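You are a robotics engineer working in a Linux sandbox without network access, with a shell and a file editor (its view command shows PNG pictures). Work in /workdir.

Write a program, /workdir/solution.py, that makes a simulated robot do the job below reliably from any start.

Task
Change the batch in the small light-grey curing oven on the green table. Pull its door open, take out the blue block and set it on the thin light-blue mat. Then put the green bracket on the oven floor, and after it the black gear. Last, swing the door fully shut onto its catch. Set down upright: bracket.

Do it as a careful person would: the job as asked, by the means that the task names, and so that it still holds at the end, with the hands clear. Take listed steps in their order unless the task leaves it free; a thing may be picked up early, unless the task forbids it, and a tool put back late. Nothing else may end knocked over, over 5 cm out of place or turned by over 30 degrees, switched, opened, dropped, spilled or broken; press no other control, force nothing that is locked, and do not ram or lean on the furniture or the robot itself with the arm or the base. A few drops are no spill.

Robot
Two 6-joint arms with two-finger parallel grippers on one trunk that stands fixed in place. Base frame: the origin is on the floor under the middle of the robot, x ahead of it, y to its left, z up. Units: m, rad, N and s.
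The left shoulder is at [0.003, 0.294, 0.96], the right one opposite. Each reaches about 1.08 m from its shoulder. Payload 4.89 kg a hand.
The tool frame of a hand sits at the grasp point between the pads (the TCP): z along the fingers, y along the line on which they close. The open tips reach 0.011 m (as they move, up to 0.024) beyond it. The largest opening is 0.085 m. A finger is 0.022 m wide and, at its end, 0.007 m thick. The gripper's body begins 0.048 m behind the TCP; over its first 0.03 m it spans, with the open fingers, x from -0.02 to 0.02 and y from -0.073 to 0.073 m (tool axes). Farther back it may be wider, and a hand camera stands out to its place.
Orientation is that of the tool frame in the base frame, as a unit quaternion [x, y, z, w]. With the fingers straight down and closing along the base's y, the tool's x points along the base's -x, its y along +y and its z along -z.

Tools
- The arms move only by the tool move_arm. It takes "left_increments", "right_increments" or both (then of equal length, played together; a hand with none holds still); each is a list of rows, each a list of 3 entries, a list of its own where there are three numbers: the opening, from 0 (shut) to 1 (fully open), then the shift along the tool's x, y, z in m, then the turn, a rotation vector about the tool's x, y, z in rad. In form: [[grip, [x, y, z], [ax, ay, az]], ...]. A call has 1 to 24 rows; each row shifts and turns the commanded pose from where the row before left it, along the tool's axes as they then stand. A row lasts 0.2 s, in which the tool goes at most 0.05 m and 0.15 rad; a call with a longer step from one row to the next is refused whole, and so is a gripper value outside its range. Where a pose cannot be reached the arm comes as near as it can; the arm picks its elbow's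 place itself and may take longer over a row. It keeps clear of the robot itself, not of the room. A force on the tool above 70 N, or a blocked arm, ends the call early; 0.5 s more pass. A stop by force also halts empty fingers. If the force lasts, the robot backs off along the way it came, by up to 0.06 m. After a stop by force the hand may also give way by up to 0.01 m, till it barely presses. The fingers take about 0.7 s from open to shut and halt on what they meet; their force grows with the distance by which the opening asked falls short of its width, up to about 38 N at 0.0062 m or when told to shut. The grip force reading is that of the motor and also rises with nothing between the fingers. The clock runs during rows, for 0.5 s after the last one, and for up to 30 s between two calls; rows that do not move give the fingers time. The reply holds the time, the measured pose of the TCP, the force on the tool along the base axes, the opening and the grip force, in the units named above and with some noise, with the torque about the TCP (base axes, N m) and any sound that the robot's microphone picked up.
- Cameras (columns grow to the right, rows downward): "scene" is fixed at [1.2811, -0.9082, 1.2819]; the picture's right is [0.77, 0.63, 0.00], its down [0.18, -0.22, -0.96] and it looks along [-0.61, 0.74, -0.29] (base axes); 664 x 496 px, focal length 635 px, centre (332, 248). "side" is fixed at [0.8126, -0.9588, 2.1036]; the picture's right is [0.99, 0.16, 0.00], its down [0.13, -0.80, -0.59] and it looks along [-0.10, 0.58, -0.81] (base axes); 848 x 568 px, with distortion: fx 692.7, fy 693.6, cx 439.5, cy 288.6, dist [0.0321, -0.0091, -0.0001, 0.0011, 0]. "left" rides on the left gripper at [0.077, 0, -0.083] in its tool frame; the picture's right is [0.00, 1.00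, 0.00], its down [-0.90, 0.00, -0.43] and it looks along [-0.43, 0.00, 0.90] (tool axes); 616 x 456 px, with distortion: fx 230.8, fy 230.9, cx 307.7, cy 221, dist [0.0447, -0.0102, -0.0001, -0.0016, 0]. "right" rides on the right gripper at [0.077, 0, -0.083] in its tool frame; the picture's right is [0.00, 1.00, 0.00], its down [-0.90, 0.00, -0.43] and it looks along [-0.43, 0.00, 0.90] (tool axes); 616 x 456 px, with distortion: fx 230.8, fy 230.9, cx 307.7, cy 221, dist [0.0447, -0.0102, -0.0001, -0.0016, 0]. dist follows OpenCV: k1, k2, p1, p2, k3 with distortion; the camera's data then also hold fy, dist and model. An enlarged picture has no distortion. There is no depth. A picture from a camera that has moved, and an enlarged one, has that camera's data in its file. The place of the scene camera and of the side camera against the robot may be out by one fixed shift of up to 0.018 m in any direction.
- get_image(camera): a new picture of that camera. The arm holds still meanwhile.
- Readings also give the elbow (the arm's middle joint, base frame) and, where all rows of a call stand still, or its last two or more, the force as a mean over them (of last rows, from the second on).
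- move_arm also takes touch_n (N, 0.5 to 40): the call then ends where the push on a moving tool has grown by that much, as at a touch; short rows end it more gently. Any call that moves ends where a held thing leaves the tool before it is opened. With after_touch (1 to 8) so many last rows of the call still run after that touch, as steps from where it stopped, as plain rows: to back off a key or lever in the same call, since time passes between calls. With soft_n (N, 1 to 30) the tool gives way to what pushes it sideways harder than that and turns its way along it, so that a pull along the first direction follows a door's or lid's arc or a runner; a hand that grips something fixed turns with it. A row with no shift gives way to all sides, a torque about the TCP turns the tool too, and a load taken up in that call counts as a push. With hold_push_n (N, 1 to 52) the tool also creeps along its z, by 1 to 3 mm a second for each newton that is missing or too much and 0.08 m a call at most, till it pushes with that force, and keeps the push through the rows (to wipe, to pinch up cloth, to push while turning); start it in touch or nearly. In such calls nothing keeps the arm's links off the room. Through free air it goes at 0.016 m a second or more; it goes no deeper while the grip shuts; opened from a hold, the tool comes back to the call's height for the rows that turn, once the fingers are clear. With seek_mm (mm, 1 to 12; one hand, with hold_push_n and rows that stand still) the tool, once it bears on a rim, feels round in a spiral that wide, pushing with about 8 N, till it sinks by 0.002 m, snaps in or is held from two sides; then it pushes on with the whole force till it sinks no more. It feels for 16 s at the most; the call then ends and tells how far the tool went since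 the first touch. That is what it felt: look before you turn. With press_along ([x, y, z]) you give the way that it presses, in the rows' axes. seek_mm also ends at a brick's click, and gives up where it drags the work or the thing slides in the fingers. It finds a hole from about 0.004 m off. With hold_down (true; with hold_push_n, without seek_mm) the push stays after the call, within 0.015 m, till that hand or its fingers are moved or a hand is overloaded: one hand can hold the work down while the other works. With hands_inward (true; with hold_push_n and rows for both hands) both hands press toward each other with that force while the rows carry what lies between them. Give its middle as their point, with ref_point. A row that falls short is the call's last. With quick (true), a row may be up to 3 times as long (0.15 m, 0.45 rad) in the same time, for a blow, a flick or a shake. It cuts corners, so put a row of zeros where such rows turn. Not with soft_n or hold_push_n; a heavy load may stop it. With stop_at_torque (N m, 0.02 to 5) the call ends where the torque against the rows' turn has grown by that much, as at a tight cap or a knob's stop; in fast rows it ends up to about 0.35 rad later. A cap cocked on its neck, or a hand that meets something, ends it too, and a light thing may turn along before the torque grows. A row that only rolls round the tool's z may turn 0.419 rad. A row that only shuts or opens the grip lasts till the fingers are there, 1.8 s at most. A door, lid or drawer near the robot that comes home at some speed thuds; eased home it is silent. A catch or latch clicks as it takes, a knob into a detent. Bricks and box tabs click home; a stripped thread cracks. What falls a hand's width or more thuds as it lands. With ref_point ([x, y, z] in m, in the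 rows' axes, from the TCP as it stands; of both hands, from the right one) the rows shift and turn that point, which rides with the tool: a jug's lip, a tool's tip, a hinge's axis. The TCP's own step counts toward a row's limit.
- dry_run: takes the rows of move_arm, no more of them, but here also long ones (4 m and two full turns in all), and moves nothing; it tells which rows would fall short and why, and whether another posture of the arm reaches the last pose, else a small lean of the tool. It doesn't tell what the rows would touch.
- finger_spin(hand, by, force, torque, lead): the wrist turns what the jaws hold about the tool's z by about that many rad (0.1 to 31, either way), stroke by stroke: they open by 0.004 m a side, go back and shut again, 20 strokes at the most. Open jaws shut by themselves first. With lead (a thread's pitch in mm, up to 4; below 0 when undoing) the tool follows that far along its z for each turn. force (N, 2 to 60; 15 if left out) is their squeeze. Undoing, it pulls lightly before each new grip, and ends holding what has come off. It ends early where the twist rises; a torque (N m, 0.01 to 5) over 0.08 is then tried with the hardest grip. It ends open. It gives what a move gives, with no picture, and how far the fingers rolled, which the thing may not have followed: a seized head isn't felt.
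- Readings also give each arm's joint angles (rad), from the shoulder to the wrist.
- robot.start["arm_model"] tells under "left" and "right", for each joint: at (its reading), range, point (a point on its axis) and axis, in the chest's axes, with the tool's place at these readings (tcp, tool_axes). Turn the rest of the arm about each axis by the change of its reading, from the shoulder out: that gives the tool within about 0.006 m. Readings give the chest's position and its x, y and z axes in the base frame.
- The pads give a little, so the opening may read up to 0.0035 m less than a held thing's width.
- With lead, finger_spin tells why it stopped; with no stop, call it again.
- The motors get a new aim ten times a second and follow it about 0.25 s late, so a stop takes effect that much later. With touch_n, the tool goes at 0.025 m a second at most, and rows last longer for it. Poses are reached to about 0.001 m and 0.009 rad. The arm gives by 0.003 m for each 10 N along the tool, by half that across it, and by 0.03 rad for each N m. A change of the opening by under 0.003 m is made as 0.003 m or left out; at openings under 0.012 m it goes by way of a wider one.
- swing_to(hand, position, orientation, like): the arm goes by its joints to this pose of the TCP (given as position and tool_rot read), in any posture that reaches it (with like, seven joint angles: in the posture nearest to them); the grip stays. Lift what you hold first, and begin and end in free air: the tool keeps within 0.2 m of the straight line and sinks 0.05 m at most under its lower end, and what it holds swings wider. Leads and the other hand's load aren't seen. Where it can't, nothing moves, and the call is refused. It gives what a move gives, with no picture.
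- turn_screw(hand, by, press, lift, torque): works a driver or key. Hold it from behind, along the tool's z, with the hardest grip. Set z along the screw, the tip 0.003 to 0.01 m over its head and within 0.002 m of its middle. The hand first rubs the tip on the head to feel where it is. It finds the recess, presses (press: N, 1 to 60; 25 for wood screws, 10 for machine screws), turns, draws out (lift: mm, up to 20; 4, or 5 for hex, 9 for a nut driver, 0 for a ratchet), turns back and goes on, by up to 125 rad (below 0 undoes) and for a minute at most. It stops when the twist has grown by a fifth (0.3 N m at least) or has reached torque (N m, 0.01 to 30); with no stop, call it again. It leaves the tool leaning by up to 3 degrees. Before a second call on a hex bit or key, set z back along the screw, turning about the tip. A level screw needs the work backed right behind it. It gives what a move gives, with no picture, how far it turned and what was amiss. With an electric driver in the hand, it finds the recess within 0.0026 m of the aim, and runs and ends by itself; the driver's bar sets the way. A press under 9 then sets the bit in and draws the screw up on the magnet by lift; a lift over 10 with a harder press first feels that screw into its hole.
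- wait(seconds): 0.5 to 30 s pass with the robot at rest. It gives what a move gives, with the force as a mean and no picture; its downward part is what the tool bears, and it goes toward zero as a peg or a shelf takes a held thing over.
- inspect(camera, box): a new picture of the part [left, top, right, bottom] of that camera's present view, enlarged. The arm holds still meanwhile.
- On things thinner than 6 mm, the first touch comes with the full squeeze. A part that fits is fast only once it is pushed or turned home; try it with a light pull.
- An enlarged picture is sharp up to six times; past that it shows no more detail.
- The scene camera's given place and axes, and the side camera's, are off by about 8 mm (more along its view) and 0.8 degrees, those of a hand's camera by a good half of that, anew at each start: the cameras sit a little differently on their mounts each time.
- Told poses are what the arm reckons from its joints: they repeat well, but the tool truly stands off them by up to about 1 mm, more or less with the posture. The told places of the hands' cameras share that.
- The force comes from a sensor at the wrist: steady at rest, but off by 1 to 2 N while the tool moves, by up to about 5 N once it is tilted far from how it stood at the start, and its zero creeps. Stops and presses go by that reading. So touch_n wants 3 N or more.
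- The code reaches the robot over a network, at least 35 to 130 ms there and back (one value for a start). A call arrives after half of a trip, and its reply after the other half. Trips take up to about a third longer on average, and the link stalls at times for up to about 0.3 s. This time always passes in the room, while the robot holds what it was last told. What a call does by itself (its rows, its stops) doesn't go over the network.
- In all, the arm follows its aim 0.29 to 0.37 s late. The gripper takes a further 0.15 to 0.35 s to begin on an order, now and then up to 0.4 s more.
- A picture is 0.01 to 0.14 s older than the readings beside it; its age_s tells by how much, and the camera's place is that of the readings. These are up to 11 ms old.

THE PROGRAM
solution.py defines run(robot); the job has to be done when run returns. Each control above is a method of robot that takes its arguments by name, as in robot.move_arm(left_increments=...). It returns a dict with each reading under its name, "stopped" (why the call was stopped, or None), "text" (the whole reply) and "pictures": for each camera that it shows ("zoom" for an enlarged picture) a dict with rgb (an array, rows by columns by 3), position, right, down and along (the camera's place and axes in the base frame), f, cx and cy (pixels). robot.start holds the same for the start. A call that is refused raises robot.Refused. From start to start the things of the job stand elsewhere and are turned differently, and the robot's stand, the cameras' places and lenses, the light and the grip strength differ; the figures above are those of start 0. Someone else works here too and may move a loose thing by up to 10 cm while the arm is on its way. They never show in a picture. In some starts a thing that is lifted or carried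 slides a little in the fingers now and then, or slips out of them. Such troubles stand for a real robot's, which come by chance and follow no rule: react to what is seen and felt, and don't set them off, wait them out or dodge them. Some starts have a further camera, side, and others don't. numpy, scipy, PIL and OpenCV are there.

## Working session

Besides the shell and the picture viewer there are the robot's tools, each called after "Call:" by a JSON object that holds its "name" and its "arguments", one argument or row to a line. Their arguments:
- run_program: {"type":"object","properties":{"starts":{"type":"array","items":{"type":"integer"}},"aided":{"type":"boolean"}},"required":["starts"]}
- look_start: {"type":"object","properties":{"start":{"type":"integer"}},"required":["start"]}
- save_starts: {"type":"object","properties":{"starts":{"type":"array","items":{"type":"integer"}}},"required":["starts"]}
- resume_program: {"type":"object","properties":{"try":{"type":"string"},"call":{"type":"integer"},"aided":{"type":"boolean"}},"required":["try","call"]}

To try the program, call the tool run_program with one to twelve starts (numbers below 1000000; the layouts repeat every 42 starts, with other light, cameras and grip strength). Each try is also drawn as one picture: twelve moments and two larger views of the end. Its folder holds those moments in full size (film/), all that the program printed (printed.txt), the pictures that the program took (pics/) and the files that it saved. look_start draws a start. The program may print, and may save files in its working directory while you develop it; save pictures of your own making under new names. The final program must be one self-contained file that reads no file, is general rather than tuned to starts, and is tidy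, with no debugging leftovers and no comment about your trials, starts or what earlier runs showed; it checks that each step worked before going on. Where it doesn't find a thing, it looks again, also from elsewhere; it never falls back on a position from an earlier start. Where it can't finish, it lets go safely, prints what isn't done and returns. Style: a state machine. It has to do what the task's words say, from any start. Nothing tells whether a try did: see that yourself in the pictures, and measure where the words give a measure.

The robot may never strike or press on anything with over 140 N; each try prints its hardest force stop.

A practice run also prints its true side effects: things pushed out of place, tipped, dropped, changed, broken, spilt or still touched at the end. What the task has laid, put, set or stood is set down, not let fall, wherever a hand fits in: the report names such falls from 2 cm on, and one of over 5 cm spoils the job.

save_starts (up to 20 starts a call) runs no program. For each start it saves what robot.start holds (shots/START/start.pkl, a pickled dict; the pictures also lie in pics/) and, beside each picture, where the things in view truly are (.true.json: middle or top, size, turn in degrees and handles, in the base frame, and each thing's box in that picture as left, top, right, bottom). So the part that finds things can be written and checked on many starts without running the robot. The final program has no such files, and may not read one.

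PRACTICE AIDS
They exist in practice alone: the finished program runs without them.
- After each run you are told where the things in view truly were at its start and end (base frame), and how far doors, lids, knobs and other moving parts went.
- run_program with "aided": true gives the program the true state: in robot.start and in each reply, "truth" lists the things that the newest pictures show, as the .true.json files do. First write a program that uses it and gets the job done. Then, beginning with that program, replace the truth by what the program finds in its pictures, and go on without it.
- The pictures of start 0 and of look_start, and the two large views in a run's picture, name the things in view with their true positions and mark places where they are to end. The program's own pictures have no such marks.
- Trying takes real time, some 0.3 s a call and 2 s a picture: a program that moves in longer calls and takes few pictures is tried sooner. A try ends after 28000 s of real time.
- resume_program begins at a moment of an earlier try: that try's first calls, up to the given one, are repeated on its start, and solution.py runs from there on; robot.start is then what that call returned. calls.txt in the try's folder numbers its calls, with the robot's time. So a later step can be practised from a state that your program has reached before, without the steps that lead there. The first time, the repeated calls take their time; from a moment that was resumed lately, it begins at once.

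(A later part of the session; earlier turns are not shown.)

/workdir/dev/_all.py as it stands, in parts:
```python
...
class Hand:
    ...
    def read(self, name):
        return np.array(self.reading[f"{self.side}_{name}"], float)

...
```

View /workdir/dev/m1.png

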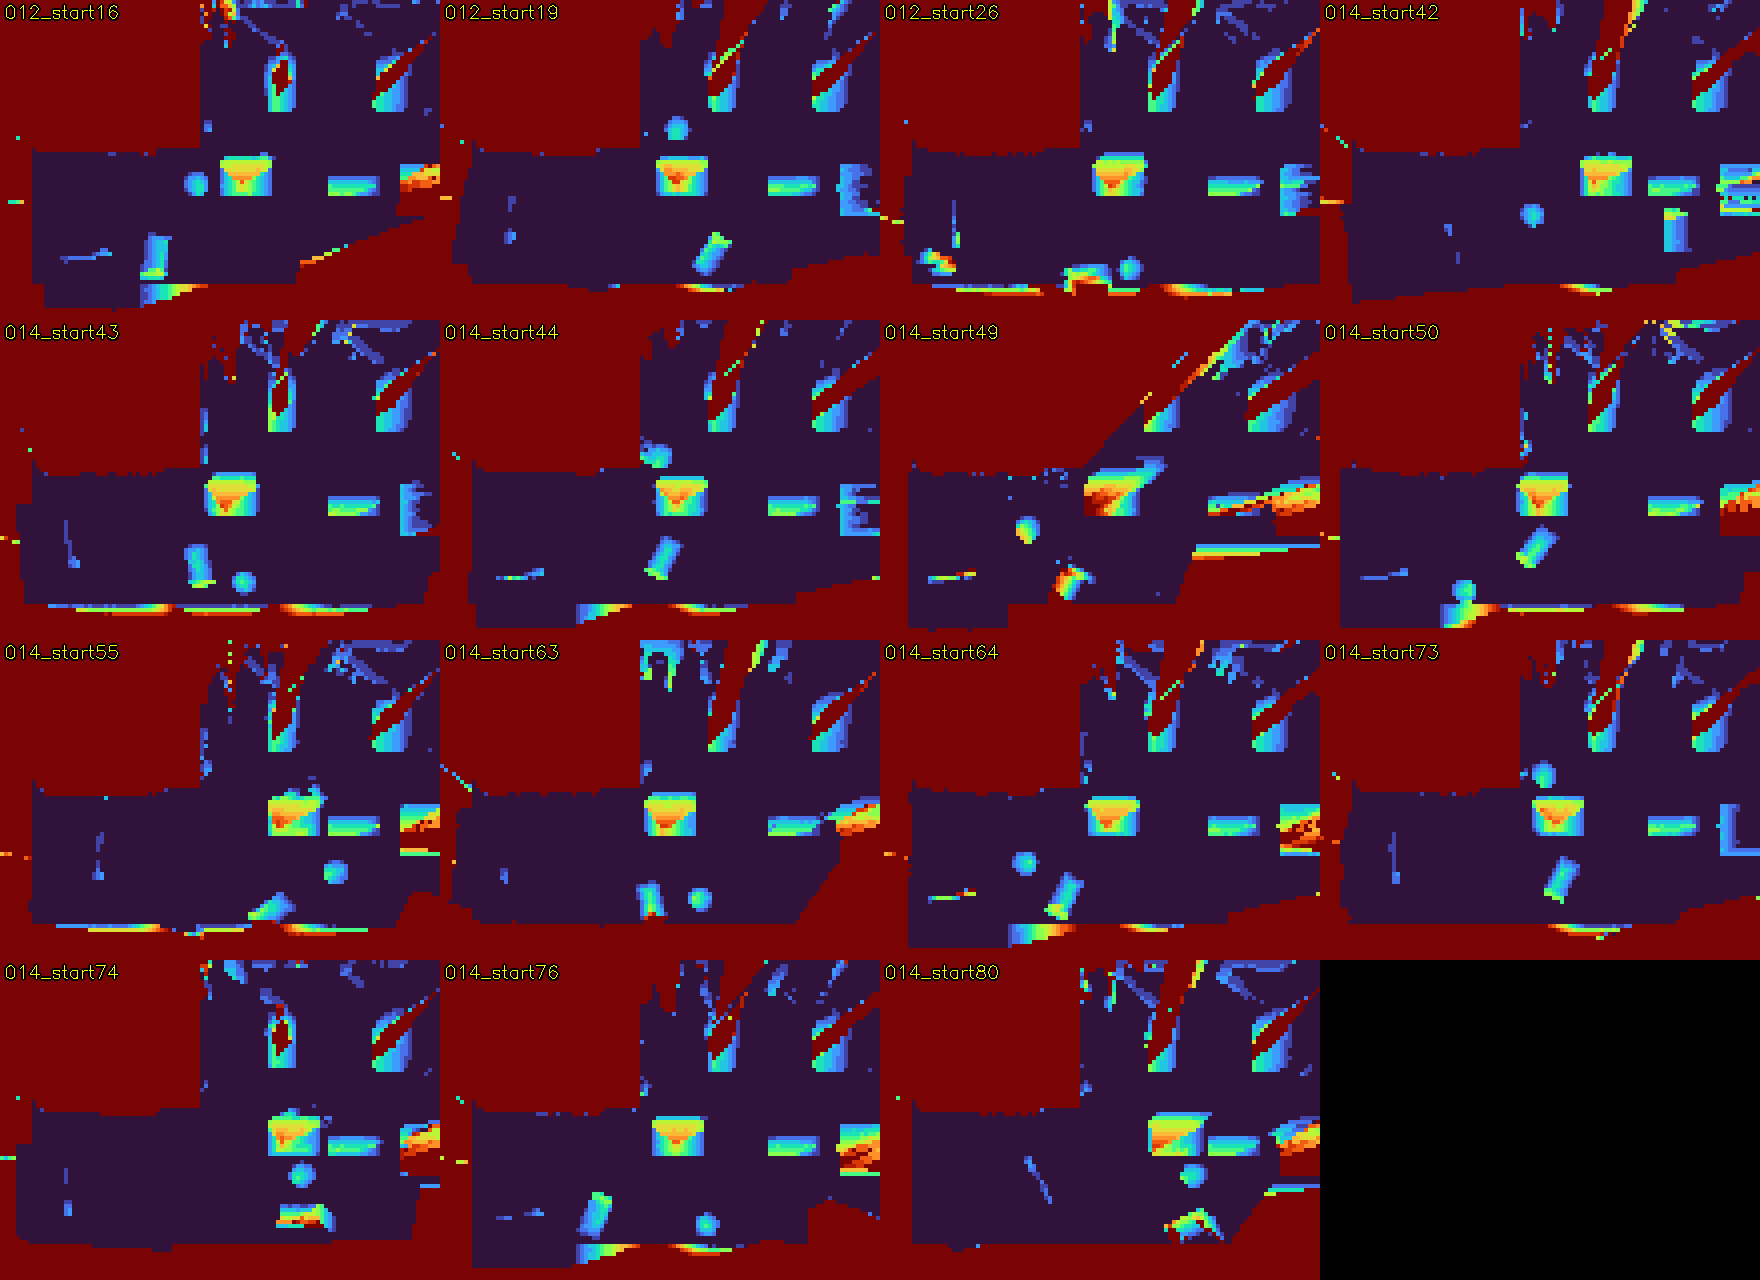

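```bash
cd /workdir; tail -12 runs/014_start50/moves.txt | cut -c1-260; for d in runs/014*; do grep -E "w=0.01[01]" $d/moves.txt | python3 -c "
import sys,re,numpy as np
print([round(float(np.linalg.norm(np.array(re.search(r'F=\[(.*?)\]',l).group(1).split(),float)))) for l in sys.stdin],end=' ')"; grep -o "gf=[0-9.]*" $d/moves.txt | sort -t= -k2 -n | tail -1; done; cat dev/exp2.py dev/exp3.py | head -60; grep -h -i "touch\|hold_push" runs/01[01]*/moves.txt runs/007*/moves.txt | cut -c1-330 | head
```

```text
  [26] t=36.1 r n=1  off=0.9mm/0.003 F=[-0.1 -1.2  1.2] w=0.0505 gf=0.0  ['head pan, tilt: [0.066, 0.613]']
  [27] t=37.6 r n=4  off=1.2mm/0.001 F=[-0.8 -1.1  1.4] w=0.0505 gf=0.1  ['head pan, tilt: [0.066, 0.613]']
  [28] t=39.3 r n=1  off=2.3mm/0.002 F=[-4.3  1.2  0.9] w=0.0113 gf=42.0  ['head pan, tilt: [0.066, 0.613]']
  [29] t=40.6 r n=3  off=3.3mm/0.010 F=[3.8 7.2 1.8] w=0.0113 gf=41.7  ['head pan, tilt: [0.066, 0.613]']
  [30] t=41.9 r n=3  off=2.6mm/0.005 F=[-1.3  5.5  0.4] w=0.0113 gf=41.6  ['head pan, tilt: [0.066, 0.613]']
  [31] t=43.3 r n=4  off=2.2mm/0.005 F=[-2.4  3.6  1.2] w=0.0113 gf=41.3  ['head pan, tilt: [0.066, 0.613]']
  [32] t=48.8 r n=24  off=1.8mm/0.006 F=[3.  1.9 1.2] w=0.0113 gf=42.1  ['head pan, tilt: [0.066, 0.613]']
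  [33] t=50.7 r n=1  off=1.8mm/0.006 F=[-0.8  0.2  1.2] w=0.0499 gf=0.0  ['head pan, tilt: [0.066, 0.613]']
  [34] t=52.0 r n=3  off=1.1mm/0.005 F=[-0.8  0.   0.8] w=0.0499 gf=0.1  ['head pan, tilt: [0.066, 0.613]']
  [35] t=53.7 r n=1  off=1.2mm/0.005 F=[-1.   0.5  1.1] w=0.0000 gf=33.7  ['head pan, tilt: [0.066, 0.613]']
  [37] t=59.0 r n=19  off=1.5mm/0.001 F=[-0.6 -1.6  1.5] w=0.0000 gf=34.0  ['head pan, tilt: [0.066, 0.613]']
  [41] t=61.9 r n=4  off=1.5mm/0.001 F=[-0.6 -2.2  1.6] w=0.0000 gf=34.1  ['head pan, tilt: [0.066, 0.613]']
[2, 16, 4, 5, 6] gf=23.0
[6, 25, 7, 6, 11] gf=44.2
[2, 15, 2, 3, 8] gf=25.2
[] gf=33.9
[5, 8, 6, 4, 4] gf=42.1
[4, 22, 7, 8, 5] gf=24.2
[7, 17, 6, 6, 9] gf=43.0
[1, 18, 4, 3, 15] gf=29.0
[4, 6, 6, 7, 8] gf=27.4
[2, 22, 4, 4] gf=36.1
[3, 6, 6, 4, 11] gf=39.0
[3, 18, 5, 6, 2] gf=24.0
def run(robot):
    x = X(robot, flat_pose(0.496, 0.097, 0, rad(-45)), "right", rad(100)); h = x.h
    x.goq(x.o, np.array([-0.2, -0.3, 1.4, 1.1, 1.57, 0.0]))
    h.line(nudged(h.aim, np.array([0, 0, -0.05, 0, 0, 0])))
    h.grip(0.0)
    x.go(x.tip((0.17, -0.05, 1.0), 100, 30))
    p, y = x.thing()
    c = p + 0.033 * np.array([math.cos(rad(y)), math.sin(rad(y)), 0]) * (-1 if math.sin(rad(y)) > 0 else 1)
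    above = x.tip((c[0], c[1], 0.975), 100, 30)
    print(x.space().along(between(h.aim, above))[1].min(0))
    h.line(above); h.rest(); print("zero", h.force())
    robot.inspect(camera="right", box=[200, 120, 416, 280])
    h.line(shifted(above, -0.015 * UP), 0.002, touch_n=4); h.rest()
    print("touch", h.force(), apply(np.linalg.inv(x.O), apply(h.measured(), (-0.011, 0, tip_reach(0)))))
    for k in range(3):
        goal = shifted(h.aim, x.O[:3, :3] @ (0, -0.05, 0))
        h.line(goal, 0.007, hold_push_n=6, press_along=(h.aim[:3, :3].T @ -UP).tolist())
        print("tip", x.O[:3, :3].T @ h.force(), apply(np.linalg.inv(x.O), apply(h.measured(), (-0.011, 0, tip_reach(0)))))
        x.thing()
    h.line(shifted(h.aim, 0.02 * UP))
    x.thing()
def run(robot):
    x = X(robot, flat_pose(0.496, 0.097, 0, rad(-45)), "right", rad(100)); h = x.h
    def push(turn, hd, pitch, k=0.04, parts=3):
        p, y = x.thing()
        th = rad(y % 180)
        u = np.array([math.cos(th), math.sin(th), 0]); n = np.cross(UP, u) * (-1 if turn > 0 else 1)
        if turn > 0 and y % 180 > 135: u, n = -u, -n
        c = p + 0.034 * u + (0.025 + 0.009) * n
        piv = p - k * u
        def at(a, extra=0.0, z=0.945):
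            w = piv + rot_z(a) @ (c + extra * n - piv)
            T = x.T((w[0], w[1], z + 0.011 * math.cos(rad(pitch))), hd, pitch)
            return nudged(T, np.array([0, 0, -tip_reach(0), 0, 0, 0]))
        path = [at(a) for a in np.linspace(0, rad(turn), 4 * parts + 1)]
        print("gaps", x.space().along(np.array(path))[1].min(0))
        h.line(shifted(h.aim, 0.01 * UP))
        h.line(at(0, 0.01, 0.98))
        h.line(at(0, 0.01), 0.01)
        h.line(at(0), 0.005)
        for j in range(parts):
            h.follow(path[1 + 4 * j:5 + 4 * j])
            print("want", y + turn * (j + 1) / parts, (piv + rot_z(rad(turn * (j + 1) / parts)) @ (p - piv)).round(3)); x.thing()
        h.line(at(rad(turn), 0.006)); h.line(at(rad(turn), 0.006, 0.98))
    push(-60, 95, 35)
    push(45, 100, 35)
    x.thing()grep: runs/01[01]*/moves.txt: No such file or directory
grep: runs/007*/moves.txt: No such file or directory
```

```bash
cd /workdir; for d in 014_start49 014_start74; do grep -E "w=0.0[01]" runs/$d/moves.txt | head -6 | cut -c1-100; done; python3 - <<'E'
import re
print(open('/workdir/runs/010_start2/printed.txt').read()[-1500:])
print(open('/workdir/runs/011_start2/printed.txt').read()[-1200:])
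E
```

```text
  [20] t=24.1 r n=1  off=0.8mm/0.005 F=[ 1.  -1.5 -1.2] w=0.0120 gf=33.5  
  [21] t=25.6 r n=3  off=5.4mm/0.015 F=[ 12.3 -16.3  -0.8] w=0.0120 gf=33.8  
  [22] t=26.9 r n=3  off=0.2mm/0.009 F=[ 3.3 -1.8 -1.5] w=0.0120 gf=33.4  
  [23] t=28.3 r n=4  off=0.3mm/0.004 F=[ 3.2 -1.1 -1.1] w=0.0120 gf=33.9  
  [24] t=33.8 r n=24  off=3.1mm/0.009 F=[  5.4 -12.2  -0.7] w=0.0120 gf=33.4  
  [27] t=38.7 r n=1  off=0.5mm/0.003 F=[ 1.2 -0.6 -0.4] w=0.0000 gf=25.6  
  [29] t=46.3 l n=1  off=0.3mm/0.001 F=[ 0.8 -1.1 -1.5] w=0.0112 gf=35.8  
  [30] t=47.5 l n=3  off=5.6mm/0.016 F=[21.6 -2.2 -0.1] w=0.0112 gf=35.8  
  [31] t=48.9 l n=3  off=0.2mm/0.001 F=[ 4.1 -0.5 -1.7] w=0.0112 gf=35.3  
  [32] t=50.4 l n=4  off=0.1mm/0.005 F=[ 3.2  1.1 -1.6] w=0.0112 gf=36.1  
  [33] t=56.2 l n=24  off=2.5mm/0.010 F=[ 7.9  0.  -1.4] w=0.0121 gf=35.8  
  [36] t=61.1 l n=1  off=1.3mm/0.005 F=[ 0.3  2.5 -2.3] w=0.0000 gf=28.2  
0.61]
  [11] t=51.0 r n=8 {'touch_n': 4} off=5.1mm/0.008 F=[ 1.1 -0.2  0.5] w=0.0000 gf=16.4 stopped in row 6 (right hand): the force on the tool changed by as much as was asked; the commanded pose now lies on the row's line, as far along as the tool got ["stopped in row 6 (right hand): the force on the tool changed by as much as was asked; the commanded pose now lies on the row's line, as far along as the tool got"]
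touch [ 1.02 -0.24  0.2 ] [0.17987452 0.24613627 0.96483894]
  [13] t=54.3 r n=8 {'hold_push_n': 6, 'press_along': [-0.8618867607610872, 0.0013197347333186449, 0.5070990730863097]} off=0.7mm/0.012 F=[2.9 1.6 6.2] w=0.0000 gf=17.0  
tip [0.91923882 3.18198052 6.2       ] [0.1804188  0.19676648 0.96483027]
powder-coated block [0.161 0.224 0.952] 311 tilt 0
  [15] t=56.6 r n=8 {'hold_push_n': 6, 'press_along': [-0.8681102007922904, -0.00011198454613259301, 0.4963715007328988]} off=0.4mm/0.003 F=[2.8 1.2 5. ] w=0.0000 gf=17.6  
tip [1.13137085 2.82842712 5.        ] [0.18080902 0.14685126 0.96498022]
powder-coated block [0.161 0.175 0.952] 311 tilt 0
  [17] t=59.0 r n=8 {'hold_push_n': 6, 'press_along': [-0.8665058516216295, -0.0003838767755550143, 0.49916676746764294]} off=0.7mm/0.002 F=[2.2 1.5 4.9] w=0.0000 gf=17.0  
tip [0.49497475 2.61629509 4.9       ] [0.18015117 0.09677921 0.96516789]
powder-coated block [0.16  0.124 0.952] 311 tilt 0
  [19] t=60.1 r n=1  off=3.7mm/0.009 F=[ 1.2  0.1 -0.8] w=0.0000 gf=20.0  
powder-coated block [0.16  0.124 0.952] 311 tilt 0

nd): the force on the tool passed its limit  ['stops so far: 1, the hardest at 78 N']
  [18] t=77.1 r n=5  off=39.0mm/0.093 F=[-42.4  33.2  30.4] w=0.0000 gf=20.1  ['stops so far: 1, the hardest at 78 N']
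  [19] t=78.2 r n=2  off=28.9mm/0.097 F=[-36.   33.1  35. ] w=0.0000 gf=20.0  ['stops so far: 1, the hardest at 78 N']
  [20] t=79.7 r n=4  off=20.3mm/0.034 F=[-8.9 -2.  32.1] w=0.0000 gf=17.0  ['stops so far: 1, the hardest at 78 N']
want 289.0 [0.208 0.139 0.952]
powder-coated block [0.214 0.143 0.952] 275 tilt 0
  [22] t=81.2 r n=4  off=19.5mm/0.042 F=[ 3.8 -1.9 34. ] w=0.0000 gf=16.9  ['stops so far: 1, the hardest at 78 N']
want 304.0 [0.198 0.135 0.952]
powder-coated block [0.195 0.144 0.952] 277 tilt 0
  [24] t=82.8 r n=4  off=19.3mm/0.045 F=[ 6.3 -1.6 35.6] w=0.0000 gf=16.9  ['stops so far: 1, the hardest at 78 N']
want 319.0 [0.19  0.128 0.952]
powder-coated block [0.175 0.139 0.952] 277 tilt 0
  [26] t=83.7 r n=1  off=20.7mm/0.037 F=[-9.6 -5.3 35.4] w=0.0000 gf=16.7  ['stops so far: 1, the hardest at 78 N']
  [27] t=84.8 r n=2  off=2.5mm/0.017 F=[ 1.  -0.2 -1.5] w=0.0000 gf=20.4  ['stops so far: 1, the hardest at 78 N']
powder-coated block [0.177 0.141 0.952] 277 tilt 0
```

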